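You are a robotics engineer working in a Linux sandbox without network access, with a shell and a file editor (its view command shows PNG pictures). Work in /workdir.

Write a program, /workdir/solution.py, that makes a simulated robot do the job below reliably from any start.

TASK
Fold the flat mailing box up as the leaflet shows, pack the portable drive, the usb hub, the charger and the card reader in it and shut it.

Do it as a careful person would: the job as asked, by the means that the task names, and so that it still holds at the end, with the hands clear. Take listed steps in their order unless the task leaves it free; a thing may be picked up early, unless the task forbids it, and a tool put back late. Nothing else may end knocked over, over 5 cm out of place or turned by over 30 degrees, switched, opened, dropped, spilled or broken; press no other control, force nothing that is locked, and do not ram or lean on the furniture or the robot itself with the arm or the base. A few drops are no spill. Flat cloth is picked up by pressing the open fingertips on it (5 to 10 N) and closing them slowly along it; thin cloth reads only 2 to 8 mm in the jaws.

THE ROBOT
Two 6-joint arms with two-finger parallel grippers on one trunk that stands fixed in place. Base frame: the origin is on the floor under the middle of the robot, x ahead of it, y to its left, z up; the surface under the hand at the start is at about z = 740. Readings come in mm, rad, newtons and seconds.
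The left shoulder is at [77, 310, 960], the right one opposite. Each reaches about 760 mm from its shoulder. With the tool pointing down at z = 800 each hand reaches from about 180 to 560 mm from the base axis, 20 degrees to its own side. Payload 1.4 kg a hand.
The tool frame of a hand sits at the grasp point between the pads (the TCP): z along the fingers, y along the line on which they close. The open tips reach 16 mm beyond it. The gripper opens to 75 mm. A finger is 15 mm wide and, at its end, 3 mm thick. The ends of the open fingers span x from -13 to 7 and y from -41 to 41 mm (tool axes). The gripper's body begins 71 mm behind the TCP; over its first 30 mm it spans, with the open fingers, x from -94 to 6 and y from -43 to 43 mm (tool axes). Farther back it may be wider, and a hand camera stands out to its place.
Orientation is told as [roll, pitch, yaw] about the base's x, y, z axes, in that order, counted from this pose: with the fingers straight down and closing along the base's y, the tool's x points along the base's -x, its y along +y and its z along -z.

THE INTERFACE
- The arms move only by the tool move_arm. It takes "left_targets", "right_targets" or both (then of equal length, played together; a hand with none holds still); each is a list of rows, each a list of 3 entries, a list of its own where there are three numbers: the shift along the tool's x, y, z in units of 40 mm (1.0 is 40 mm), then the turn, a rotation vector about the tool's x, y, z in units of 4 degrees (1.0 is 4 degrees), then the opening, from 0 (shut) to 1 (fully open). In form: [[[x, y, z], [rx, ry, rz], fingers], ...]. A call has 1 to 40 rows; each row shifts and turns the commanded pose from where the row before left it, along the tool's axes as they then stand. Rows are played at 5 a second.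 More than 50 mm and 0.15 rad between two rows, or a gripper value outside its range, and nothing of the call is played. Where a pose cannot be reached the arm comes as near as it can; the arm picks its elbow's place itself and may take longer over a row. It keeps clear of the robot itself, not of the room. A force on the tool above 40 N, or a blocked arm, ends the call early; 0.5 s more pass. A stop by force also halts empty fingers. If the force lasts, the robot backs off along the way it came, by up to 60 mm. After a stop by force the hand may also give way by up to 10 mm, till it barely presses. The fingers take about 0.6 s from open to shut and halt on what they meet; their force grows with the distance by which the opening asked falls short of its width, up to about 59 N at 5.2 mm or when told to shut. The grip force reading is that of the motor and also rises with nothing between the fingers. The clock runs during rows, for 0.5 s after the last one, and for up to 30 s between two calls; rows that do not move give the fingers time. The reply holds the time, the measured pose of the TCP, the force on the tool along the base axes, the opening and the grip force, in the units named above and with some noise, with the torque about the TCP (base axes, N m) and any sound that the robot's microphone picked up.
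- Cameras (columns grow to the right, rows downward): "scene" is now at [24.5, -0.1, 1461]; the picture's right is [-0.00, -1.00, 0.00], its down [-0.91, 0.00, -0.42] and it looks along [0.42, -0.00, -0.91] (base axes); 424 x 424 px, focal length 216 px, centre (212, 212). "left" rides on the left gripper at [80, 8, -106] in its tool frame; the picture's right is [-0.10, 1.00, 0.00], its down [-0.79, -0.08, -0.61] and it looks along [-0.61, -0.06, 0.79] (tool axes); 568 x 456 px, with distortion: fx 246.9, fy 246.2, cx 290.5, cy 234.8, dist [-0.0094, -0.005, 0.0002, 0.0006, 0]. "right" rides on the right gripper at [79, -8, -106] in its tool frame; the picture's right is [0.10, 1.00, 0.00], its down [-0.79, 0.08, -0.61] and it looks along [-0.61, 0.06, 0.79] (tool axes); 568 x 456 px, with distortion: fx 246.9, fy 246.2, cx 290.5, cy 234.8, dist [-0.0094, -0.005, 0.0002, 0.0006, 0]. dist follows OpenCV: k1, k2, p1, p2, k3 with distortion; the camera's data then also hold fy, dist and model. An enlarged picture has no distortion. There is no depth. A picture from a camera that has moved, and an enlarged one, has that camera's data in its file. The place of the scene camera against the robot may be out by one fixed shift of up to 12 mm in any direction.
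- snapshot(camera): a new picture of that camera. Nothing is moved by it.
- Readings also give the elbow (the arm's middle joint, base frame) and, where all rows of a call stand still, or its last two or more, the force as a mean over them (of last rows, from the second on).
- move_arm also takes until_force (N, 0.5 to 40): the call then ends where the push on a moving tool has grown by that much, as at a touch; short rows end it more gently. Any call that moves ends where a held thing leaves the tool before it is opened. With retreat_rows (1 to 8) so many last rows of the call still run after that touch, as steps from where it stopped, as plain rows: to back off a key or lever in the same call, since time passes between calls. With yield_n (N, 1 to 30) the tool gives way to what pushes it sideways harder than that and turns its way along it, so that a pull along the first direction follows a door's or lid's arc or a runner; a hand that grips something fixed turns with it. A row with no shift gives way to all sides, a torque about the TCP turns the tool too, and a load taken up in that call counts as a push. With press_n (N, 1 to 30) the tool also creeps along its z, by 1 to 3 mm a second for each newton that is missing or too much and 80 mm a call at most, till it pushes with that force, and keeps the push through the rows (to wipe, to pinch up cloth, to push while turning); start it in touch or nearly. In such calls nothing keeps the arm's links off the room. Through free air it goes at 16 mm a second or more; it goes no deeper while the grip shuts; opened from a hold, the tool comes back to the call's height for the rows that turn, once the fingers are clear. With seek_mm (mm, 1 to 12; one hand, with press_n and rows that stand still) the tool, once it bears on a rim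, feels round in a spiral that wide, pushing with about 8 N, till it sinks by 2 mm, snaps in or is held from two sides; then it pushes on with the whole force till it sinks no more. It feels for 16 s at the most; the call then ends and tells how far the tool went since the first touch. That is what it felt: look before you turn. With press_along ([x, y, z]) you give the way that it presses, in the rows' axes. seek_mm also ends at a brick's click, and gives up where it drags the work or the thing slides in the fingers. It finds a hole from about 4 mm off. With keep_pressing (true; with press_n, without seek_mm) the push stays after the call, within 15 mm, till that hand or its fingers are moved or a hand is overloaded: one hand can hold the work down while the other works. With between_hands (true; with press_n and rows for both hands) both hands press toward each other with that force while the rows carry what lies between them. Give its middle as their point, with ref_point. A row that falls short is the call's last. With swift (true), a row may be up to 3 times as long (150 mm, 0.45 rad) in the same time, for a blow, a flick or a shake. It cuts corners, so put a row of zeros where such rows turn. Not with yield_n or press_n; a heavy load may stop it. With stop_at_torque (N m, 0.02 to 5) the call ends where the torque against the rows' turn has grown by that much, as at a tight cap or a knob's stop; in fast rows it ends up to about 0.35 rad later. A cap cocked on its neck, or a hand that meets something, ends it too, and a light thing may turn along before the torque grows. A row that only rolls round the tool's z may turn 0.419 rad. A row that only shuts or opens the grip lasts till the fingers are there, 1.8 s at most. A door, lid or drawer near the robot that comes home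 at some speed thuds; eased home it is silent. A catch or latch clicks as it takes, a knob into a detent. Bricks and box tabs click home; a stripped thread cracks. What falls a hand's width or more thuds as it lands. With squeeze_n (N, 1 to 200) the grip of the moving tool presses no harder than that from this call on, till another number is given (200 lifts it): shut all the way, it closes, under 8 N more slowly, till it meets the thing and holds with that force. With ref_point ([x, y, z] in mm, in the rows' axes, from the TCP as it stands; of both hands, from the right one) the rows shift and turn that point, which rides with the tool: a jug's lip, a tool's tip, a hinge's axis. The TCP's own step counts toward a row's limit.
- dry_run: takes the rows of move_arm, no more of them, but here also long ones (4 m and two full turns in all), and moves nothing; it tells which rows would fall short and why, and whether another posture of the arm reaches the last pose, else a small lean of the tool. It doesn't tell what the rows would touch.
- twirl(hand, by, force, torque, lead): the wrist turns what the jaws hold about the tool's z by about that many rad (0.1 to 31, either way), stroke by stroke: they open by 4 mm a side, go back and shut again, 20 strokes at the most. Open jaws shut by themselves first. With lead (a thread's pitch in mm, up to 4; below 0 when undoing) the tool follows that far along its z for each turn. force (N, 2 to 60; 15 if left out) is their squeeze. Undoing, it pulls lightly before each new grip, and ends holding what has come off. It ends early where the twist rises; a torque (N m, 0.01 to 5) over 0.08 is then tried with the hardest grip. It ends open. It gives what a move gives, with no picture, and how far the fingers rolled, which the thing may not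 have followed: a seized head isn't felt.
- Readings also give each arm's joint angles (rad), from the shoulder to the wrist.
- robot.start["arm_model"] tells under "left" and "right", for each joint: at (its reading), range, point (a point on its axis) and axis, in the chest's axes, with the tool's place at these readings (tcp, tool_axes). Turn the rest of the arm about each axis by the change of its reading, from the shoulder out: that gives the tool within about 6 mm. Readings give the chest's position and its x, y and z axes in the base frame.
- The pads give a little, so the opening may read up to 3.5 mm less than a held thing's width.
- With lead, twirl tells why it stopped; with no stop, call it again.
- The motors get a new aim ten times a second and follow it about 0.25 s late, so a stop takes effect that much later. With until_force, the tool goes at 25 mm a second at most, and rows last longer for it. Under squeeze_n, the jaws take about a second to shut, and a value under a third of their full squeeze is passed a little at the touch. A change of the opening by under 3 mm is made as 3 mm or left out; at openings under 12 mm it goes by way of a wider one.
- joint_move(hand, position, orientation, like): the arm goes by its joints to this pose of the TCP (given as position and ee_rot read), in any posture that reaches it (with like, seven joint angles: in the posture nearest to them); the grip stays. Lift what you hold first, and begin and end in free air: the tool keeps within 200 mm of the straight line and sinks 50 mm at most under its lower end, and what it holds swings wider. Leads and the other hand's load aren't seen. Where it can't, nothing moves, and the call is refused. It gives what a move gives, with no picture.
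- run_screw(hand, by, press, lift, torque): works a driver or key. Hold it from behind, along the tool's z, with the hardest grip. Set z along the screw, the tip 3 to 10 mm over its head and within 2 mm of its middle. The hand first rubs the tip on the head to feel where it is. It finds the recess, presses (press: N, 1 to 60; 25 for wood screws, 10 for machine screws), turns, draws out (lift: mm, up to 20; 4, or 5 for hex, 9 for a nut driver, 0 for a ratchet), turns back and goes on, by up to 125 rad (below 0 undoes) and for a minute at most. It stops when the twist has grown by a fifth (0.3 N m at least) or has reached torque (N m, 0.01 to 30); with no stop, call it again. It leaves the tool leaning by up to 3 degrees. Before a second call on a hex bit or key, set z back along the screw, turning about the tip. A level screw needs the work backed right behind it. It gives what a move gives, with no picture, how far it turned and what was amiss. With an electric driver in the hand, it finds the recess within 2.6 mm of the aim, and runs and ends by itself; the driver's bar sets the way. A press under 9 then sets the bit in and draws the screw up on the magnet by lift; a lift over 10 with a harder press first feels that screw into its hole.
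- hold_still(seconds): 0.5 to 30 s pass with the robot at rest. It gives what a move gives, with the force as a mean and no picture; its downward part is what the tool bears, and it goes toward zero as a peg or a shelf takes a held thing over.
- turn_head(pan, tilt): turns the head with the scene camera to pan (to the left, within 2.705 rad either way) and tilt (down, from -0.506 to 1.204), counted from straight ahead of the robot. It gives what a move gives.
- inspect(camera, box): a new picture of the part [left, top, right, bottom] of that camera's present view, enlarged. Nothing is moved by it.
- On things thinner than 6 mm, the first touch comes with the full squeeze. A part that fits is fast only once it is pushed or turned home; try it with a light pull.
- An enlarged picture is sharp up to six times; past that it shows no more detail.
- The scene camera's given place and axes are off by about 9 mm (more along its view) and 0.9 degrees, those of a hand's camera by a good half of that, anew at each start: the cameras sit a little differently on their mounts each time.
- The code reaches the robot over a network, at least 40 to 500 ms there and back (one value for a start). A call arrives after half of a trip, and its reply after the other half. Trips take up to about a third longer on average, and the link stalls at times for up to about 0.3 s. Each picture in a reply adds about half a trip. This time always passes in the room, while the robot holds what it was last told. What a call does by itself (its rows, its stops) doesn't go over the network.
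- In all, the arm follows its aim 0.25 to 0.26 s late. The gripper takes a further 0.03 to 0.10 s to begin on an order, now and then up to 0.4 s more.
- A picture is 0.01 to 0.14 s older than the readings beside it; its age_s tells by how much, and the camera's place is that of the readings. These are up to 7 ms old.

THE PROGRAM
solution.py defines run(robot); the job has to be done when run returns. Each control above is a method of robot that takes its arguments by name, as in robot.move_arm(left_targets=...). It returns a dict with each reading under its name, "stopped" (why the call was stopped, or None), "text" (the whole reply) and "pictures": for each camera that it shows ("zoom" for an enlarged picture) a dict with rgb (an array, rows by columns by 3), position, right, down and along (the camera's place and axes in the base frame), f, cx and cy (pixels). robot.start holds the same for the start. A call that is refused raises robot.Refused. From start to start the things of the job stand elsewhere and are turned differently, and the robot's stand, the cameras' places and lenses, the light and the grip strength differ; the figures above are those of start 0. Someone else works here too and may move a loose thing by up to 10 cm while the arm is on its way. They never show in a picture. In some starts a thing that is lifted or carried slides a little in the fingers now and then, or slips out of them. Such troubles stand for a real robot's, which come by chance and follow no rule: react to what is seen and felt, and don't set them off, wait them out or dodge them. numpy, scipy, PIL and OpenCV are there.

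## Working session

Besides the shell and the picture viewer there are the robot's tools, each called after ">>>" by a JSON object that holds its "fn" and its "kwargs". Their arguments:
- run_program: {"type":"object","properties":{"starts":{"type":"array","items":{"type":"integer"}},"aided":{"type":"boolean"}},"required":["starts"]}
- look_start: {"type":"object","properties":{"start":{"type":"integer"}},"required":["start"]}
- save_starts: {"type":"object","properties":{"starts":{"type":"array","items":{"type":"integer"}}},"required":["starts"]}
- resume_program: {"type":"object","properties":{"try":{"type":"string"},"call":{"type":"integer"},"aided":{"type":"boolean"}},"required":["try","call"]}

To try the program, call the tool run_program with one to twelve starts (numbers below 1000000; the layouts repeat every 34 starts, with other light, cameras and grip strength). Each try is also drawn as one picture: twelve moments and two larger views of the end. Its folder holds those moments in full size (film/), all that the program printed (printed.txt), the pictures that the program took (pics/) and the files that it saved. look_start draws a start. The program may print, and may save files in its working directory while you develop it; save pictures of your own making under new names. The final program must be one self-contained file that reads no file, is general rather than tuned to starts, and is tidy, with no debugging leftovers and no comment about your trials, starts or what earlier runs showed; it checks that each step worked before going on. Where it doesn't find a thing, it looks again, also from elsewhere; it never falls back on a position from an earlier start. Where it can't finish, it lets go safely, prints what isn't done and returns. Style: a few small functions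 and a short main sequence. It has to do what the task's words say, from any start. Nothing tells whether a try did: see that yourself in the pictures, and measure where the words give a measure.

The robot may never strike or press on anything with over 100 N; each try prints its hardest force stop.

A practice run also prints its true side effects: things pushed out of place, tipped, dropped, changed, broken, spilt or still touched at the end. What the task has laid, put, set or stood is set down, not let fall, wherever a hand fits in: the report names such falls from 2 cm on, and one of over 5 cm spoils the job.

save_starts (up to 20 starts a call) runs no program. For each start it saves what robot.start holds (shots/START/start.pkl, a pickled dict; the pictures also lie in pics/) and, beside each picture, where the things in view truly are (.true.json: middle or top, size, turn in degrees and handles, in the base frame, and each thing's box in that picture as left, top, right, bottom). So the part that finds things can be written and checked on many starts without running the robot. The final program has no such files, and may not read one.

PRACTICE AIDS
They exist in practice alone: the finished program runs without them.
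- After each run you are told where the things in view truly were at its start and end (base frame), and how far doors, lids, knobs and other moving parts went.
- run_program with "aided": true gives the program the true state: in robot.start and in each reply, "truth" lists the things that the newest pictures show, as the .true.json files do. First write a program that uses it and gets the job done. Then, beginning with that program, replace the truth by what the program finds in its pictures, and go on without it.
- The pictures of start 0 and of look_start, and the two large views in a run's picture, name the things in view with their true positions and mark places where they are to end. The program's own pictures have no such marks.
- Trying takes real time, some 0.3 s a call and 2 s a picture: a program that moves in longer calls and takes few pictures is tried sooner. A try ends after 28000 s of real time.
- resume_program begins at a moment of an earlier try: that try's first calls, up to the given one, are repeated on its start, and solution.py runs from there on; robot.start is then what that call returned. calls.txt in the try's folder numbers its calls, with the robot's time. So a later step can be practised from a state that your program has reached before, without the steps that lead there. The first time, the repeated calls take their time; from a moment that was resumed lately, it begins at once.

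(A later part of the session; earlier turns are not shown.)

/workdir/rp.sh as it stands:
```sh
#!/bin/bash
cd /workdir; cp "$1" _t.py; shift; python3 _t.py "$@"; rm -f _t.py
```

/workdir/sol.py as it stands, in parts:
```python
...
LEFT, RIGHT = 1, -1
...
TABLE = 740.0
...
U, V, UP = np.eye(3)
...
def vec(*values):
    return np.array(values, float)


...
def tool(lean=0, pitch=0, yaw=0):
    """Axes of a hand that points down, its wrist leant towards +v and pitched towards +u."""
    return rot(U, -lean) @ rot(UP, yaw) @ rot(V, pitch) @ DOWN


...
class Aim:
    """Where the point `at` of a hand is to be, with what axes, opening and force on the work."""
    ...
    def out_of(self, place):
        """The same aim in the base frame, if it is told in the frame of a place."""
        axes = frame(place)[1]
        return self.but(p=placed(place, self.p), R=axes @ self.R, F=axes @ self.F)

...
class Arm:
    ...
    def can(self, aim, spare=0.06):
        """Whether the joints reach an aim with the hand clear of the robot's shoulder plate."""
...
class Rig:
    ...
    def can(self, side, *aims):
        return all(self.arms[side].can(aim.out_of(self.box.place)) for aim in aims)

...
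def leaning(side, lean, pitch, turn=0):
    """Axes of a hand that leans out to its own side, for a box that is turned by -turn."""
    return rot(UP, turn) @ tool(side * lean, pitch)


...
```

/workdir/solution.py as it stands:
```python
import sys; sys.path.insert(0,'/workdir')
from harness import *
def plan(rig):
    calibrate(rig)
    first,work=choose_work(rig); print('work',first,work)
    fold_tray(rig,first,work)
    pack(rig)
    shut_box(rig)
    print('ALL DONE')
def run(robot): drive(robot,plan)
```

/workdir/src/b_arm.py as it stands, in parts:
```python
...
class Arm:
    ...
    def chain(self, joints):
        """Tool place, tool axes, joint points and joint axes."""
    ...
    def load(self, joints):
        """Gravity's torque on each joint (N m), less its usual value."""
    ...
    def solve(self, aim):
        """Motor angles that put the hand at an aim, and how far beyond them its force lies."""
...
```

>>> {"fn": "run_program", "kwargs": {"starts": [3,5,2,7], "aided": true}}

```text
start 3: the program ran to its end; ended at 530 s after 304 calls; force stops 1, the hardest at 40 N; side effects: none; picture: runs/083_start3/film.png
truly, at the start (base frame, mm): flat mailing box middle [348.0, 3.0, 741.0], turned -66.0 degrees; portable drive middle [285.0, 271.0, 748.0], turned -176.0 degrees; flat mailing box inside top [350.0, 4.0, 743.0], turned -66.0 degrees; usb hub middle [583.0, 273.0, 749.0], turned -127.0 degrees; charger middle [342.0, -235.0, 750.0], turned 131.0 degrees; card reader middle [574.0, -212.0, 748.0], turned 97.0 degrees; flat mailing box left back ear middle [383.0, 154.0, 741.0], turned to 0.0 degrees (shut 90.0, open 0.0); flat mailing box right front ear middle [311.0, -150.0, 741.0], turned to -0.0 degrees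 (shut 90.0, open 0.0); flat mailing box right side middle [399.0, -110.0, 741.0], turned to 0.0 degrees (shut 90.0, open 0.0); flat mailing box left side middle [297.0, 116.0, 741.0], turned to 0.0 degrees (shut 90.0, open 0.0); flat mailing box left lid wing middle [472.0, 183.0, 741.0], turned to 0.0 degrees (shut 90.0, open 0.0); flat mailing box back wall middle [434.0, 41.0, 741.0], turned to -0.0 degrees (shut 90.0, open 0.0); flat mailing box right back ear middle [484.0, -72.0, 741.0], turned to 0.0 degrees (shut 90.0, open 0.0); flat mailing box front wall middle [262.0, -36.0, 741.0], turned to -0.0 degrees (shut 90.0, open 0.0); flat mailing box wall top middle [239.0, -46.0, 741.0], turned to -0.0 degrees (shut 90.0, open 0.0); flat mailing box left front ear middle [209.0, 77.0, 741.0], turned to -0.0 degrees (shut 90.0, open 0.0)
truly, at the end (base frame, mm): flat mailing box middle [359.0, -1.0, 741.0], turned -89.0 degrees; portable drive middle [285.0, 271.0, 748.0], turned -176.0 degrees; flat mailing box inside top [360.0, -1.0, 743.0], turned -89.0 degrees; usb hub middle [583.0, 273.0, 749.0], turned -127.0 degrees; charger middle [342.0, -235.0, 750.0], turned 131.0 degrees; card reader middle [574.0, -212.0, 748.0], turned 97.0 degrees; air bulb middle [245.0, 485.0, 784.0], turned -90.0 degrees; key brush middle [245.0, 545.0, 781.0], turned -90.0 degrees; purple cloth middle [446.0, 396.0, 760.0], its own corners [[392.0, 322.0, 742.0], [460.0, 369.0, 741.0], [571.0, 391.0, 741.0], [341.0, 477.0, 741.0]], 31% lying open; lens pen middle [245.0, 605.0, 773.0], turned -90.0 degrees; flat mailing box right side middle [360.0, -107.0, 764.0], turned to 79.4 degrees (shut 90.0, open 0.0); flat mailing box left side middle [357.0, 104.0, 764.0],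 turned to 81.2 degrees (shut 90.0, open 0.0); flat mailing box right front ear middle [286.0, -80.0, 769.0], turned to 78.1 degrees (shut 90.0, open 0.0); supply tester middle [170.0, -660.0, 751.0], turned -176.0 degrees; flat mailing box left front ear middle [286.0, 75.0, 768.0], turned to 83.1 degrees (shut 90.0, open 0.0); kit tray middle [426.0, 640.0, 753.0], turned -90.0 degrees
truly, parts that move: flat mailing box left back ear turns from 90 (shut) to 0 (open) degrees: 0 at the start, -43.5 to 172 on the way, 92 at the end; flat mailing box right front ear turns from 90 (shut) to 0 (open) degrees: -0 at the start, -28.1 to 155.1 on the way, 78.1 at the end; flat mailing box right side turns from 90 (shut) to 0 (open) degrees: 0 at the start, 0 to 147.4 on the way, 79.4 at the end; flat mailing box left side turns from 90 (shut) to 0 (open) degrees: 0 at the start, 0 to 151.8 on the way, 81.2 at the end; flat mailing box left lid wing turns from 90 (shut) to 0 (open) degrees: 0 at the start, 0 to 0.1 on the way, 0.1 at the end; flat mailing box back wall turns from 90 (shut) to 0 (open) degrees: -0 at the start, -0.2 to 0.1 on the way, 0 at the end; flat mailing box right back ear turns from 90 (shut) to 0 (open) degrees: 0 at the start, -28.1 to 172 on the way, 92.4 at the end; flat mailing box front wall turns from 90 (shut) to 0 (open) degrees: -0 at the start, -0 to 0.1 on the way, 0.1 at the end
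work 1 [351.   0.   0.]
folding the front wall up: the right hand is not where it should be
   TROUBLE in play: stopped in row 2 (right hand): the force on the tool passed its limit at 40 N (the readings are from after the stop); the commanded pose is now the measured one
folding the front wall up: stopped in row 2 (right hand): the force on the tool passed its limit at 40 N (the readings are from after the stop); the commanded pose is now the measured one
folding the front wall up: the right hand is not where it should be
folding the front wall up: the right hand is not where it should be
ENDED GiveUp('folding the front wall up') [('plan', 6), ('fold_tray', 1691), ('ensure', 1668)]
end t=530 calls=304 real=829 cpu=47

start 5: the program ran to its end; ended at 216 s after 149 calls; force stops 0; side effects: none; picture: runs/083_start5/film.png
truly, at the start (base frame, mm): flat mailing box middle [388.0, -51.0, 741.0], turned -98.0 degrees; portable drive middle [416.0, 201.0, 748.0], turned -176.0 degrees; flat mailing box inside top [389.0, -51.0, 743.0], turned -98.0 degrees; usb hub middle [665.0, 155.0, 749.0], turned -63.0 degrees; charger middle [440.0, -249.0, 750.0], turned 108.0 degrees; card reader middle [304.0, -256.0, 748.0], turned 10.0 degrees; flat mailing box left front ear middle [308.0, 85.0, 741.0], turned to -0.0 degrees (shut 90.0, open 0.0); flat mailing box left side middle [404.0, 72.0, 741.0], turned to 0.0 degrees (shut 90.0, open 0.0); flat mailing box right side middle [371.0, -174.0, 741.0], turned to 0.0 degrees (shut 90.0, open 0.0); flat mailing box right front ear middle [276.0, -161.0, 741.0], turned to -0.0 degrees (shut 90.0, open 0.0); flat mailing box front wall middle [294.0, -39.0, 741.0], turned to -0.0 degrees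 (shut 90.0, open 0.0); flat mailing box wall top middle [269.0, -35.0, 741.0], turned to -0.0 degrees (shut 90.0, open 0.0); flat mailing box inner wall middle [243.0, -32.0, 741.0], turned to -0.0 degrees (shut 90.0, open 0.0); flat mailing box right back ear middle [464.0, -186.0, 741.0], turned to 0.0 degrees (shut 90.0, open 0.0); flat mailing box left back ear middle [497.0, 60.0, 741.0], turned to 0.0 degrees (shut 90.0, open 0.0); flat mailing box back wall middle [481.0, -63.0, 741.0], turned to -0.0 degrees (shut 90.0, open 0.0)
truly, at the end (base frame, mm): flat mailing box middle [388.0, -51.0, 741.0], turned -98.0 degrees; portable drive middle [416.0, 201.0, 748.0], turned -176.0 degrees; flat mailing box inside top [389.0, -51.0, 743.0], turned -98.0 degrees; usb hub middle [665.0, 155.0, 749.0], turned -63.0 degrees; charger middle [440.0, -249.0, 750.0], turned 108.0 degrees; card reader middle [304.0, -256.0, 748.0], turned 10.0 degrees; air bulb middle [295.0, 435.0, 784.0], turned -90.0 degrees; key brush middle [295.0, 495.0, 781.0], turned -90.0 degrees; lens pen middle [295.0, 555.0, 773.0], turned -90.0 degrees; purple cloth middle [496.0, 346.0, 760.0], its own corners [[442.0, 272.0, 742.0], [510.0, 319.0, 741.0], [621.0, 341.0, 741.0], [391.0, 427.0, 741.0]], 31% lying open; flat mailing box right front ear middle [276.0, -161.0, 741.0], turned to -0.0 degrees (shut 90.0, open 0.0); flat mailing box right side middle [371.0, -174.0, 741.0], turned to 0.0 degrees (shut 90.0, open 0.0); flat mailing box left front ear middle [308.0, 85.0, 741.0], turned to -0.0 degrees (shut 90.0, open 0.0); flat mailing box right back ear middle [464.0, -186.0, 741.0], turned to 0.0 degrees (shut 90.0, open 0.0); supply tester middle [220.0, -710.0, 751.0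], turned -176.0 degrees; kit tray middle [476.0, 590.0, 753.0], turned -90.0 degrees
truly, parts that move: flat mailing box left front ear turns from 90 (shut) to 0 (open) degrees: -0 at the start, -0 to -0 on the way, -0 at the end; flat mailing box left side turns from 90 (shut) to 0 (open) degrees: 0 at the start, 0 to 0 on the way, 0 at the end; flat mailing box right side turns from 90 (shut) to 0 (open) degrees: 0 at the start, 0 to 0 on the way, 0 at the end; flat mailing box right front ear turns from 90 (shut) to 0 (open) degrees: -0 at the start, -0 to -0 on the way, -0 at the end; flat mailing box front wall turns from 90 (shut) to 0 (open) degrees: -0 at the start, -0 to -0 on the way, -0 at the end; flat mailing box wall top turns from 90 (shut) to 0 (open) degrees: -0 at the start, -0 to -0 on the way, -0 at the end; flat mailing box inner wall turns from 90 (shut) to 0 (open) degrees: -0 at the start, -0 to -0 on the way, -0 at the end; flat mailing box right back ear turns from 90 (shut) to 0 (open) degrees: 0 at the start, 0 to 0 on the way, 0 at the end
ENDED Trouble('a hand cannot reach') [('plan', 5), ('choose_work', 1475), ('__init__', 1307), ('find_device', 1285), ('swing', 680)]
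end t=216 calls=149 real=301 cpu=21

start 2: the program ran to its end; ended at 227 s after 148 calls; force stops 0; side effects: none; picture: runs/083_start2/film.png
truly, at the start (base frame, mm): flat mailing box middle [443.0, -112.0, 741.0], turned -82.0 degrees; portable drive middle [369.0, 210.0, 748.0], turned 43.0 degrees; flat mailing box inside top [445.0, -112.0, 743.0], turned -82.0 degrees; usb hub middle [612.0, 113.0, 749.0], turned 172.0 degrees; charger middle [606.0, -281.0, 750.0], turned -168.0 degrees; card reader middle [329.0, -325.0, 748.0], turned 160.0 degrees; flat mailing box right front ear middle [363.0, -248.0, 741.0], turned to -0.0 degrees (shut 90.0, open 0.0); flat mailing box wall top middle [324.0, -128.0, 741.0], turned to -0.0 degrees (shut 90.0, open 0.0); flat mailing box front wall middle [350.0, -124.0, 741.0], turned to -0.0 degrees (shut 90.0, open 0.0); flat mailing box inner wall middle [299.0, -131.0, 741.0], turned to 0.0 degrees (shut 90.0, open 0.0); flat mailing box right side middle [459.0, -235.0, 741.0], turned to 0.0 degrees (shut 90.0, open 0.0); flat mailing box left front ear middle [331.0, -2.0, 741.0], turned to -0.0 degrees (shut 90.0, open 0.0); flat mailing box left side middle [427.0, 11.0, 741.0], turned to 0.0 degrees (shut 90.0, open 0.0); flat mailing box right back ear middle [552.0, -223.0, 741.0], turned to 0.0 degrees (shut 90.0, open 0.0); flat mailing box back wall middle [537.0, -100.0, 741.0], turned to -0.0 degrees (shut 90.0, open 0.0); flat mailing box left back ear middle [520.0, 23.0, 741.0], turned to 0.0 degrees (shut 90.0, open 0.0)
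truly, at the end (base frame, mm): flat mailing box middle [443.0, -112.0, 741.0], turned -82.0 degrees; portable drive middle [369.0, 210.0, 748.0], turned 43.0 degrees; flat mailing box inside top [445.0, -112.0, 743.0], turned -82.0 degrees; usb hub middle [612.0, 113.0, 749.0], turned 172.0 degrees; charger middle [606.0, -281.0, 750.0], turned -168.0 degrees; card reader middle [329.0, -325.0, 748.0], turned 160.0 degrees; key brush middle [295.0, 445.0, 781.0], turned -90.0 degrees; air bulb middle [295.0, 385.0, 784.0], turned -90.0 degrees; lens pen middle [295.0, 505.0, 773.0], turned -90.0 degrees; flat mailing box right front ear middle [363.0, -248.0, 741.0], turned to -0.0 degrees (shut 90.0, open 0.0); purple cloth middle [496.0, 296.0, 760.0], its own corners [[442.0, 222.0, 742.0], [510.0, 269.0, 741.0], [621.0, 291.0, 741.0], [391.0, 377.0, 741.0]], 31% lying open; flat mailing box right side middle [459.0, -235.0, 741.0], turned to 0.0 degrees (shut 90.0, open 0.0); flat mailing box inner wall middle [299.0, -131.0, 741.0], turned to 0.0 degrees (shut 90.0, open 0.0); flat mailing box wall top middle [324.0, -128.0, 741.0], turned to -0.0 degrees (shut 90.0, open 0.0); flat mailing box front wall middle [350.0, -124.0, 741.0], turned to -0.0 degrees (shut 90.0, open 0.0); kit tray middle [476.0, 540.0, 753.0], turned -90.0 degrees
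truly, parts that move: flat mailing box right front ear turns from 90 (shut) to 0 (open) degrees: -0 at the start, -0 to -0 on the way, -0 at the end; flat mailing box wall top turns from 90 (shut) to 0 (open) degrees: -0 at the start, -0 to -0 on the way, -0 at the end; flat mailing box front wall turns from 90 (shut) to 0 (open) degrees: -0 at the start, -0 to -0 on the way, -0 at the end; flat mailing box inner wall turns from 90 (shut) to 0 (open) degrees: 0 at the start, 0 to 0 on the way, 0 at the end; flat mailing box right side turns from 90 (shut) to 0 (open) degrees: 0 at the start, 0 to 0 on the way, 0 at the end; flat mailing box left front ear turns from 90 (shut) to 0 (open) degrees: -0 at the start, -0 to -0 on the way, -0 at the end; flat mailing box left side turns from 90 (shut) to 0 (open) degrees: 0 at the start, 0 to 0 on the way, 0 at the end; flat mailing box right back ear turns from 90 (shut) to 0 (open) degrees: 0 at the start, 0 to 0 on the way, 0 at the end
ENDED Trouble('a hand cannot reach') [('plan', 5), ('choose_work', 1475), ('__init__', 1307), ('find_device', 1285), ('swing', 680)]
end t=227 calls=148 real=310 cpu=20

start 7: the program ran to its end; ended at 196 s after 148 calls; force stops 0; side effects: none; picture: runs/083_start7/film.png
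truly, at the start (base frame, mm): flat mailing box middle [451.0, -150.0, 741.0], turned -85.0 degrees; portable drive middle [338.0, 90.0, 748.0], turned 36.0 degrees; flat mailing box inside top [453.0, -150.0, 743.0], turned -85.0 degrees; usb hub middle [635.0, 104.0, 749.0], turned 156.0 degrees; charger middle [346.0, -340.0, 750.0], turned 169.0 degrees; card reader middle [501.0, -372.0, 748.0], turned -123.0 degrees; flat mailing box left front ear middle [344.0, -35.0, 741.0], turned to -0.0 degrees (shut 90.0, open 0.0); flat mailing box right front ear middle [365.0, -282.0, 741.0], turned to -0.0 degrees (shut 90.0, open 0.0); flat mailing box inner wall middle [306.0, -163.0, 741.0], turned to 0.0 degrees (shut 90.0, open 0.0); flat mailing box wall top middle [331.0, -161.0, 741.0], turned to -0.0 degrees (shut 90.0, open 0.0); flat mailing box front wall middle [357.0, -158.0, 741.0], turned to -0.0 degrees (shut 90.0, open 0.0); flat mailing box left side middle [440.0, -27.0, 741.0], turned to 0.0 degrees (shut 90.0, open 0.0); flat mailing box right side middle [462.0, -274.0, 741.0], turned to 0.0 degrees (shut 90.0, open 0.0); flat mailing box left back ear middle [534.0, -19.0, 741.0], turned to 0.0 degrees (shut 90.0, open 0.0); flat mailing box right back ear middle [555.0, -266.0, 741.0], turned to 0.0 degrees (shut 90.0, open 0.0); flat mailing box back wall middle [545.0, -142.0, 741.0], turned to -0.0 degrees (shut 90.0, open 0.0)
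truly, at the end (base frame, mm): flat mailing box middle [451.0, -150.0, 741.0], turned -85.0 degrees; portable drive middle [407.0, 81.0, 748.0], turned 38.0 degrees; flat mailing box inside top [453.0, -150.0, 743.0], turned -85.0 degrees; usb hub middle [635.0, 104.0, 749.0], turned 156.0 degrees; charger middle [346.0, -340.0, 750.0], turned 169.0 degrees; card reader middle [501.0, -372.0, 748.0], turned -123.0 degrees; key brush middle [295.0, 395.0, 781.0], turned -90.0 degrees; air bulb middle [295.0, 335.0, 784.0], turned -90.0 degrees; lens pen middle [295.0, 455.0, 773.0], turned -90.0 degrees; flat mailing box right front ear middle [365.0, -282.0, 741.0], turned to -0.0 degrees (shut 90.0, open 0.0); flat mailing box inner wall middle [306.0, -163.0, 741.0], turned to 0.0 degrees (shut 90.0, open 0.0); flat mailing box right side middle [462.0, -274.0, 741.0], turned to 0.0 degrees (shut 90.0, open 0.0); flat mailing box wall top middle [331.0, -161.0, 741.0], turned to -0.0 degrees (shut 90.0, open 0.0); flat mailing box front wall middle [357.0, -158.0, 741.0], turned to -0.0 degrees (shut 90.0, open 0.0); purple cloth middle [496.0, 246.0, 760.0], its own corners [[442.0, 172.0, 742.0], [510.0, 219.0, 741.0], [621.0, 241.0, 741.0], [391.0, 327.0, 741.0]], 31% lying open; kit tray middle [476.0, 490.0, 753.0], turned -90.0 degrees
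truly, parts that move: flat mailing box left front ear turns from 90 (shut) to 0 (open) degrees: -0 at the start, -0 to -0 on the way, -0 at the end; flat mailing box right front ear turns from 90 (shut) to 0 (open) degrees: -0 at the start, -0 to -0 on the way, -0 at the end; flat mailing box inner wall turns from 90 (shut) to 0 (open) degrees: 0 at the start, 0 to 0 on the way, 0 at the end; flat mailing box wall top turns from 90 (shut) to 0 (open) degrees: -0 at the start, -0 to -0 on the way, -0 at the end; flat mailing box front wall turns from 90 (shut) to 0 (open) degrees: -0 at the start, -0 to -0 on the way, -0 at the end; flat mailing box left side turns from 90 (shut) to 0 (open) degrees: 0 at the start, 0 to 0 on the way, 0 at the end; flat mailing box right side turns from 90 (shut) to 0 (open) degrees: 0 at the start, 0 to 0 on the way, 0 at the end; flat mailing box left back ear turns from 90 (shut) to 0 (open) degrees: 0 at the start, 0 to 0 on the way, 0 at the end
ENDED Trouble('a hand cannot reach') [('plan', 5), ('choose_work', 1475), ('__init__', 1307), ('find_device', 1285), ('swing', 680)]
end t=196 calls=148 real=283 cpu=21
```

```bash
cd /workdir; for s in 5 2 7; do tail -n +6 runs/083_start$s/trace.txt | cut -c1-160 | head -12; echo; done; grep -n "front wall up" -B7 runs/083_start3/trace.txt | cut -c1-200 | head -40; ls runs/083_start5/pics | tail -14
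```

```text
145 WEAK charger q0.53 [ 443.5 -261.5   18. ] d err[ 3  0 -1]
148 WEAK charger q0.00 [ 441.5 -260.5  124.5] d err[  1   1 -74]
ENDED Trouble('a hand cannot reach') [('plan', 5), ('choose_work', 1475), ('__init__', 1307), ('find_device', 1285), ('swing', 680)]
end t=216 calls=149 real=301 cpu=21

144 WEAK usb hub q0.44 [610.  112.   82.5] d err[ 3 -1  1]
147 WEAK usb hub q0.37 [604. 108.  90.] d err[-3 -5  9]
ENDED Trouble('a hand cannot reach') [('plan', 5), ('choose_work', 1475), ('__init__', 1307), ('find_device', 1285), ('swing', 680)]
end t=227 calls=148 real=310 cpu=20

73 t100 LOOK q0.85 [ 475.  -162.5    5.1] true-[-24.   12.5  -0.1]  0.3s
141 t186 LOOK q0.85 [ 475.  -162.5    5.1] true-[-24.   12.5  -0.1]  0.3s
144 WEAK usb hub q0.50 [631. 109.  63.] d err[ 0  2 -3]
147 WEAK usb hub q0.06 [580.5  74.   45. ] d err[-50 -33 -21]
ENDED Trouble('a hand cannot reach') [('plan', 5), ('choose_work', 1475), ('__init__', 1307), ('find_device', 1285), ('swing', 680)]
end t=196 calls=148 real=283 cpu=21

87-256 turn_ear:1095 r[-35 -92 27] lag[-1 5 3] F[0 1 1] o5.4 RFE=155 RS=76 @359,-1,1 
88-257 turn_ear:1097 r[-70 -71 76] lag[-2 0 1] F[-1 -1 -1] o30.3 RFE=80 
89-258 release_wall:1006 l[12 105 79] lag[-2 -1 -1] F[1 0 -1] o30.0 LS=81 
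90-260 t447 LOOK q0.81 [351.    0.    0.4] true-[ 8.  -1.   0.6] RFE=81(80) RBE=90(nan) RS=76(76) 1.1s
91-262 hold_down:964 l[-1 37 9] lag[1 -4 3] F[-1 1 1]  
92-263 hold_down:965 l[-5 42 -5] lag[5 -9 8] F[1 -2 23]  
93-265 come_down:974 r[-151 -104 28] lag[0 -2 -18] F[-1 -2 17] RS=79 
94:folding the front wall up: the right hand is not where it should be
95-266 let_go:705 l[-10 62 105] lag[10 -29 -103] F[0 1 -1]  
96-268 let_go:705 r[-129 -109 137] lag[-23 3 -127] F[0 1 -1]  
97-271 t468 LOOK q0.79 [351.    0.8   0.4] true-[ 8.  -0.8  0.6] FW=0(nan) 0.2s
98-273 hold_down:964 l[2 35 9] lag[-2 -2 2] F[1 0 1]  
99-274 hold_down:965 l[-4 39 -5] lag[4 -6 7] F[1 -1 24]  
100-   TROUBLE in play: stopped in row 2 (right hand): the force on the tool passed its limit at 40 N (the readings are from after the stop); the commanded pose is now the measured one
101-276 come_down:974 r[-151 -112 38] lag[0 0 0] F[1 1 0] RS=77  stopped in row 2 (right hand): the force on the tool passed its limit at 40 N (the readings are from after the stop); the commanded pos
102:folding the front wall up: stopped in row 2 (right hand): the force on the tool passed its limit at 40 N (the readings are from after the stop); the commanded pose is now the measured one
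103-277 let_go:705 l[-12 54 108] lag[7 -23 -105] F[-1 1 -1]  
104-279 let_go:705 r[-132 -116 149] lag[-20 4 -111] F[0 0 0]  
105-282 t488 LOOK q0.79 [350.5   0.    0.4] true-[ 8.5 -1.   0.6] FW=0(nan) 0.5s
106-284 hold_down:964 l[-2 37 10] lag[2 -4 2] F[0 0 1]  
107-285 hold_down:965 l[-7 41 -4] lag[7 -8 7] F[0 -2 24]  
108-287 come_down:974 r[-152 -106 28] lag[1 0 -18] F[-2 -2 17] RFE=78 RS=79 
109:folding the front wall up: the right hand is not where it should be
110-288 let_go:705 l[-12 60 105] lag[12 -27 -103] F[1 0 -1]  
111-290 let_go:705 r[-130 -111 138] lag[-22 5 -128] F[0 0 0]  
112-293 t509 LOOK q0.77 [350.5   0.2   0.4] true-[ 8.5 -1.2  0.6] FW=0(nan) 0.4s
113-295 hold_down:964 l[0 34 11] lag[0 -1 1] F[0 0 1]  
114-296 hold_down:965 l[-5 39 -4] lag[5 -6 7] F[0 -2 23]  
115-298 come_down:974 r[-152 -106 29] lag[1 0 -19] F[-2 -3 14]  
116:folding the front wall up: the right hand is not where it should be
117-299 let_go:705 l[-11 59 107] lag[11 -26 -104] F[-1 1 -1]  
118-301 let_go:705 r[-131 -110 138] lag[-21 4 -128] F[0 0 -1]  
119-304 t530 LOOK q0.77 [350.5   0.2   0.4] true-[ 8.5 -1.2  0.6] FW=0(nan) 0.4s
120:ENDED GiveUp('folding the front wall up') [('plan', 6), ('fold_tray', 1691), ('ensure', 1668)]
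166_right.json
166_right.png
169_zoom.json
169_zoom.png
170_zoom.json
170_zoom.png
171_zoom.json
171_zoom.png
172_zoom.json
172_zoom.png
173_zoom.json
173_zoom.png
176_left.json
176_left.png
```

```bash
cd /workdir && cat > tmp/t.py <<'E'
from harness import *
for f in sorted(glob.glob('runs/07[5679]_*/rigs.pkl')):
    S=pickle.load(open(f,'rb'))
    if not S: continue
    arm=S[sorted(S)[-1]]['arms'][RIGHT]; o=[]
    if not arm.errors.any(): continue
    for x in (351,371,391):
        a=Aim((-151.6,-106,0),leaning(RIGHT,8,9),0,-5*UP,(0,2,16)).out_of(vec(x,0,0)); j,g,_=arm.solve(a); p,R=arm.chain(j+g)[:2]; c=p+R@vec(82,0,-108)
        t=[t for t in range(0,41,5) if arm.can(Aim((-151.6,-106,0),leaning(RIGHT,8,9),0,-7*UP,(0,2,16)).out_of(vec(x-5,-1.5*t,t-2)))]
        o.append(f'{x}: cam {c[0]:.0f},{c[2]:.0f} turn {t[:1]}')
    print(f[5:16],*o)
for x in (280,330,400,420):
  print(x,[(z,p) for z in (120,150,170) for p in (0,10,20) if arm.can(Aim((x,-140,TABLE+z),tool(0,p),75),0.12)])
E
./rp.sh tmp/t.py
```

```text
076_start0/ 351: cam 133,867 turn [25] 371: cam 153,867 turn [20] 391: cam 173,866 turn [10]
077_start1/ 351: cam 150,871 turn [20] 371: cam 170,870 turn [15] 391: cam 189,870 turn [5]
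077_start3/ 351: cam 130,860 turn [25] 371: cam 150,859 turn [20] 391: cam 170,858 turn [15]
077_start5/ 351: cam 152,875 turn [0] 371: cam 172,875 turn [0] 391: cam 192,874 turn [0]
077_start9/ 351: cam 137,866 turn [25] 371: cam 157,865 turn [20] 391: cam 177,865 turn [10]
079_start2/ 351: cam 134,866 turn [25] 371: cam 155,865 turn [20] 391: cam 175,865 turn [10]
079_start3/ 351: cam 130,860 turn [25] 371: cam 150,859 turn [20] 391: cam 171,858 turn [15]
079_start5/ 351: cam 152,875 turn [0] 371: cam 172,875 turn [0] 391: cam 192,875 turn [0]
079_start7/ 351: cam 129,865 turn [25] 371: cam 149,864 turn [20] 391: cam 169,863 turn [15]
280 [(120, 0), (120, 10), (120, 20), (150, 0), (150, 10), (150, 20), (170, 0), (170, 10), (170, 20)]
330 [(120, 0), (120, 10), (120, 20), (150, 0), (150, 10), (150, 20), (170, 0), (170, 10)]
400 [(120, 0), (120, 10), (150, 0), (150, 10), (170, 0)]
420 [(120, 0), (120, 10), (150, 0), (170, 0)]
```

```bash
cd /workdir && ls && ls src && wc -l src/*.py && cat src/a_base.py src/b_arm.py
```

```text
__pycache__
build.sh
cal.py
cal0.pkl
cal9.pkl
coll.py
dev.py
dry.py
evalfit.py
evalitems.py
evalplan.py
ex.py
fake.py
fake2.py
harness.py
last.sh
lay.py
lib.py
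mont.py
pics
pr.sh
rp.sh
runs
shots
showfit.py
sol.py
solution.py
src
start0
steps.py
sub.py
t1.py
t10.py
t11.py
t2.py
t3.py
t4.py
t5.py
t6.py
t7.py
t8.py
t9.py
tmp
tv.py
vis.py
a_base.py
b_arm.py
c_see.py
d_rig.py
e_calibrate.py
f_hold.py
g_tray.py
h_items.py
i_lid.py
j_main.py
  139 src/a_base.py
  152 src/b_arm.py
  305 src/c_see.py
  164 src/d_rig.py
  181 src/e_calibrate.py
   88 src/f_hold.py
  240 src/g_tray.py
  244 src/h_items.py
  143 src/i_lid.py
   66 src/j_main.py
 1722 total
"""Fold the flat mailing box as the leaflet shows, pack the four devices in it and shut it.

Lengths are in mm, forces in N and angles in degrees (joint angles in rad). The box frame has its
origin on the table under the middle of the base panel, u towards the lid, v to the left and z up.
A hand, and the side of the box that it works on, is named by the sign of v.
"""
import itertools
from contextlib import suppress
from dataclasses import dataclass, field, replace
from functools import cached_property, lru_cache

import cv2
import numpy as np
from scipy.ndimage import convolve1d, map_coordinates, maximum_filter1d, minimum_filter1d
from scipy.optimize import least_squares
from scipy.spatial import cKDTree
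from scipy.spatial.transform import Rotation

LEFT, RIGHT = 1, -1
HANDS = {LEFT: 'left', RIGHT: 'right'}
TABLE = 740.0
CARD = 2.6
U, V, UP = np.eye(3)
DOWN = np.diag([-1.0, 1.0, -1.0])
TIP = np.array([0.0, 0.0, 16.0])
NO_FORCE = np.zeros(3)


class Trouble(Exception):
    """A step did not go as planned; the hands let go and the robot looks again."""


class GiveUp(Exception):
    """A step cannot be done; the message names it."""


# ------------------------------------------------------------------------------------ geometry

def vec(*values):
    return np.array(values, float)


def norm(x):
    return float(np.linalg.norm(x))


def cos_sin(angle):
    return np.cos(np.radians(angle)), np.sin(np.radians(angle))


def rot(axis, angle=1.0):
    """Rotation by the rotation vector axis * angle."""
    return cv2.Rodrigues(np.radians(np.asarray(axis, float) * angle))[0]


def turn_between(first, second):
    """Rotation vector from one set of axes to another, told in the first."""
    return np.degrees(Rotation.from_matrix(first.T @ second).as_rotvec())


def frame(place):
    """Origin and axes of a thing that stands on the table at (x, y, yaw)."""
    return vec(place[0], place[1], TABLE), rot(UP, place[2])


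def placed(place, points):
    origin, axes = frame(place)
    return origin + np.asarray(points, float) @ axes.T


def seen_from(place, points):
    origin, axes = frame(place)
    return (points - origin) @ axes


def tool(lean=0, pitch=0, yaw=0):
    """Axes of a hand that points down, its wrist leant towards +v and pitched towards +u."""
    return rot(U, -lean) @ rot(UP, yaw) @ rot(V, pitch) @ DOWN


def climb(score, start, steps, halvings):
    """Maximise a score one number at a time, with steps that shrink."""
    best, top = np.array(start, float), score(start)
    for scale in 0.5 ** np.arange(halvings + 1):
        for _ in range(8):
            before = top
            for step in np.r_[np.diag(steps), -np.diag(steps)] * scale:
                while (value := score(best + step)) > top:
                    best, top = best + step, value
            if top == before:
                break
    return best, top


@dataclass
class Aim:
    """Where the point `at` of a hand is to be, with what axes, opening and force on the work."""
    p: np.ndarray
    R: np.ndarray
    g: float = 0.0
    F: np.ndarray = field(default_factory=NO_FORCE.copy)
    at: np.ndarray = field(default_factory=TIP.copy)

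    def __post_init__(self):
        self.p, self.F, self.at = vec(*self.p), vec(*self.F), vec(*self.at)

    def but(self, **changes):
        if 'at' in changes and 'p' not in changes:
            changes['p'] = self.p + self.R @ (vec(*changes['at']) - self.at)
        return replace(self, **changes)

    def shifted(self, shift):
        return self.but(p=self.p + shift)

    def out_of(self, place):
        """The same aim in the base frame, if it is told in the frame of a place."""
        axes = frame(place)[1]
        return self.but(p=placed(place, self.p), R=axes @ self.R, F=axes @ self.F)

    def into(self, place):
        axes = frame(place)[1]
        return self.but(p=seen_from(place, self.p), R=axes.T @ self.R, F=axes.T @ self.F)


def interpolate(start, goals, step=30, turn=6, force_step=2.5):
    """Aims in small steps through goals; a goal is an aim, a dict of changes or a point."""
    way = [start]
    for goal in goals:
        if not isinstance(goal, Aim):
            goal = way[-1].but(**goal) if isinstance(goal, dict) else way[-1].but(p=goal)
        last = way[-1].but(at=goal.at)
        shift, spin, more = goal.p - last.p, turn_between(last.R, goal.R), goal.F - last.F
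        size = max(norm(shift) / step, norm(spin) / turn, norm(more) / force_step)
        count = max(1, int(np.ceil(size - 1e-6)))
        way += [goal.but(p=last.p + shift * k, R=last.R @ rot(spin, k), F=last.F + more * k)
                for k in np.arange(1, count + 1) / count]
    return way[1:]


# ------------------------------------------------------------------------------------ the arms

LOW = vec(-2.5, -1.536, 0.45, -1.536, -1.536, -2.059)
HIGH = vec(2.5, 2.059, 3.054, 1.536, 1.536, 2.059)
STIFFNESS = vec(80, 80, 80, 10, 10, 10) * 1000
FRICTION = np.radians([0.25, 0.7, 0.5, 0.35, 0.35, 0.3])
LINKS = (((20, 0, 0), V, 0), ((0, 0, 264), V, -90), ((245, 0, 60), V, -90),
         ((0, 0, -74), U, 0), ((0, 0, 0), UP, 0))
WRIST = vec(-44, 0, -166.3)
SHOULDER_PLATE = (163, 843)
# Likely size of an arm's errors: joint zeros, base shift and turn, camera shift and turn, sag.
ERROR_SIZE = np.r_[2, 2, 2, 6, 6, 6, 30, 30, 30, 1, 1, 1, 5, 5, 6, 0.8, 0.8, 0.8,
                   0.01, 0.15, 0.3, 1, 1, 1]


@lru_cache(maxsize=64)
def hand_balls(opening):
    """Balls (x, y, z, radius in tool axes) that outline the fingers, their body and the camera."""
    finger = [(x, opening / 2 + 1.5 + 0.1 * back, 15 - back, 2.5 + 0.1 * back)
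              for back in range(0, 81, 10) for x in np.linspace(4, -5 - back, 2 + back // 15)]
    body = [(x, y, -80, 9) for x in np.linspace(-86, -2, 6) for y in (7, 22, 37)]
    half = np.array(finger + body)
    return np.r_[half, half * [1, -1, 1, 1], [(82, 0, -108, 25), (45, 0, -130, 12)]]


class Arm:
    """Kinematics of one arm, the errors of its readings, and what it was last told."""

    def __init__(self, side, start):
        self.side, self.name = side, HANDS[side]
        self.base = vec(*start['chest position']) + vec(60, 300 * side, 0)
        self.errors = np.zeros(len(ERROR_SIZE))
        self.mount = View(start['pictures'][self.name]).pose_in(*self.read(start))
        self.take_up(start, start[self.name + '_opening'])

    def read(self, reply):
        axes = Rotation.from_euler('xyz', reply[self.name + '_ee_rot']).as_matrix() @ DOWN
        return vec(*reply[self.name + '_position']), axes

    def take_up(self, reply, opening):
        """Go on from the measured pose."""
        self.told = (*self.read(reply), min(opening, 75))
        self.rest_at(self.joints(*self.read(reply)))

    def rest_at(self, joints):
        p, axes = self.true_pose(joints)
        self.aim = Aim(p + axes @ TIP, axes, self.told[2])
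        self.last, self.drag = joints, np.zeros(6)

    def chain(self, joints):
        """Tool place, tool axes, joint points and joint axes."""
        p, turned = self.base, rot(UP, np.degrees(joints[0]))
        points, axes = [p], [UP]
        for (offset, axis, zero), angle in zip(LINKS, np.degrees(joints[1:])):
            p = p + turned @ offset
            points.append(p)
            axes.append(turned @ axis)
            turned = turned @ rot(axis, angle + zero)
        return p + turned @ WRIST, turned @ DOWN, np.array(points), np.array(axes)

    def joints(self, p, axes):
        """Joint angles for a tool pose; beyond reach the elbow comes out past its end."""
        wrist = p - axes @ DOWN @ WRIST - self.base
        swing = np.arctan2(wrist[1], wrist[0])
        hand = rot(UP, -np.degrees(swing)) @ axes @ DOWN
        pitch = np.arctan2(hand[0, 2], hand[2, 2])
        x, z = np.hypot(*wrist[:2]) - 20 + 74 * np.sin(pitch), wrist[2] + 74 * np.cos(pitch)
        upper, fore = 264, np.hypot(245, 60)
        bend = np.arccos(np.clip((x * x + z * z - upper ** 2 - fore ** 2) / (2 * upper * fore), -1, 1))
        lift = np.arctan2(x, z) - np.arctan2(fore * np.sin(bend), upper + fore * np.cos(bend))
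        elbow = bend + np.arctan2(60, 245)
        return vec(swing, lift, elbow, pitch - lift - elbow + np.pi,
                   np.arcsin(np.clip(-hand[1, 2], -1, 1)), np.arctan2(hand[1, 0], hand[1, 1]))

    def load(self, joints):
        """Gravity's torque on each joint (N m), less its usual value."""
        p, hand, points, axes = self.chain(joints)
        middles = [*(points[1:4] + points[2:5]) / 2, points[4] + 10 * hand[:, 2],
                   p + hand @ vec(-30, 0, -95)]
        levers = np.array(middles)[:, None] - points
        torques = (axes[:, 0] * levers[..., 1] - axes[:, 1] * levers[..., 0]) * np.tri(5, 6, 1)
        return -9.81e-3 * vec(1.4, 1.0, 0.45, 0.4, 0.75) @ torques - vec(0, 10, 5, 0, 0, 0)

    def true_pose(self, joints, errors=None, load=None):
        """Where the tool really is when the motors read these angles."""
        errors = self.errors if errors is None else errors
        load = self.load(joints) if load is None else load
        p, axes = self.chain(joints + np.radians(errors[:6] + errors[18:] * load))[:2]
        middle, skew = vec(400, 0, TABLE), rot(errors[9:12])
        return middle + skew @ (p - middle) + errors[6:9], skew @ axes

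    def true_mount(self, errors=None):
        errors = self.errors if errors is None else errors
        return self.mount[0] + errors[12:15], rot(errors[15:18]) @ self.mount[1]

    def true_camera(self, joints, errors=None, load=None):
        (p, axes), (at, looks) = self.true_pose(joints, errors, load), self.true_mount(errors)
        return p + axes @ at, axes @ looks

    def solve(self, aim):
        """Motor angles that put the hand at an aim, and how far beyond them its force lies."""
        middle, skew = vec(400, 0, TABLE), rot(self.errors[9:12])
        p = middle + skew.T @ (aim.p - aim.R @ aim.at - middle - self.errors[6:9])
        true = self.joints(p, skew.T @ aim.R)
        joints = true - np.radians(self.errors[:6] + self.errors[18:] * self.load(true))
        p, hand, points, axes = self.chain(joints)
        give = np.cross(axes, p + hand @ aim.at - points) @ aim.F / STIFFNESS
        room = min(np.min([joints - LOW, HIGH - joints, joints + give - LOW, HIGH - joints - give]),
                   true[2] - LOW[2])
        return joints, give, room

    def can(self, aim, spare=0.06):
        """Whether the joints reach an aim with the hand clear of the robot's shoulder plate."""
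        joints, give, room = self.solve(aim)
        if room < spare:
            return False
        (p, axes), balls = self.chain(joints + give)[:2], hand_balls(aim.g)
        x, _, z = (p + balls[:, :3] @ axes.T).T
        return not np.any((x - balls[:, 3] < SHOULDER_PLATE[0]) & (z - balls[:, 3] < SHOULDER_PLATE[1]))

    def commands(self, way):
        """Poses to tell for a row of aims, making up for the joints' softness and friction."""
        solved = [self.solve(aim) for aim in way]
        if min(room for _, _, room in solved) < 0.02:
            raise Trouble(f'the {self.name} hand cannot reach')
        poses = []
        for aim, (joints, give, _) in zip(way, solved):
            self.drag = np.clip(self.drag + 4 * (joints - self.last), -FRICTION, FRICTION)
            self.last, self.aim = joints, aim
            poses.append((*self.chain(joints + give + self.drag)[:2], aim.g))
        return poses

    def swing(self, joints, opening):
        """Poses to tell for going straight by the joints."""
        start = self.joints(*self.told[:2])
        travel = norm(self.chain(joints)[0] - self.told[0])
        count = int(max(np.abs(joints - start).max() / 0.08, travel / 38)) + 1
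        return [(*self.chain(start + (joints - start) * (k + 1) / count)[:2], opening)
                for k in range(count)]

    def rows(self, poses):
        """Rows of move_arm through poses, each with the pose that it ends in."""
        rows, (p, axes, _) = [], self.told
        for goal, goal_axes, opening in poses:
            for aim in interpolate(Aim(p, axes), [Aim(goal, goal_axes)], step=48, turn=8.4):
                row = [(axes.T @ (aim.p - p) / 40).tolist(), (turn_between(axes, aim.R) / 4).tolist(),
                       float(np.clip(opening / 75, 0, 1))]
                p, axes = aim.p, aim.R
                rows.append((row, (p, axes, opening)))
        return rows
```

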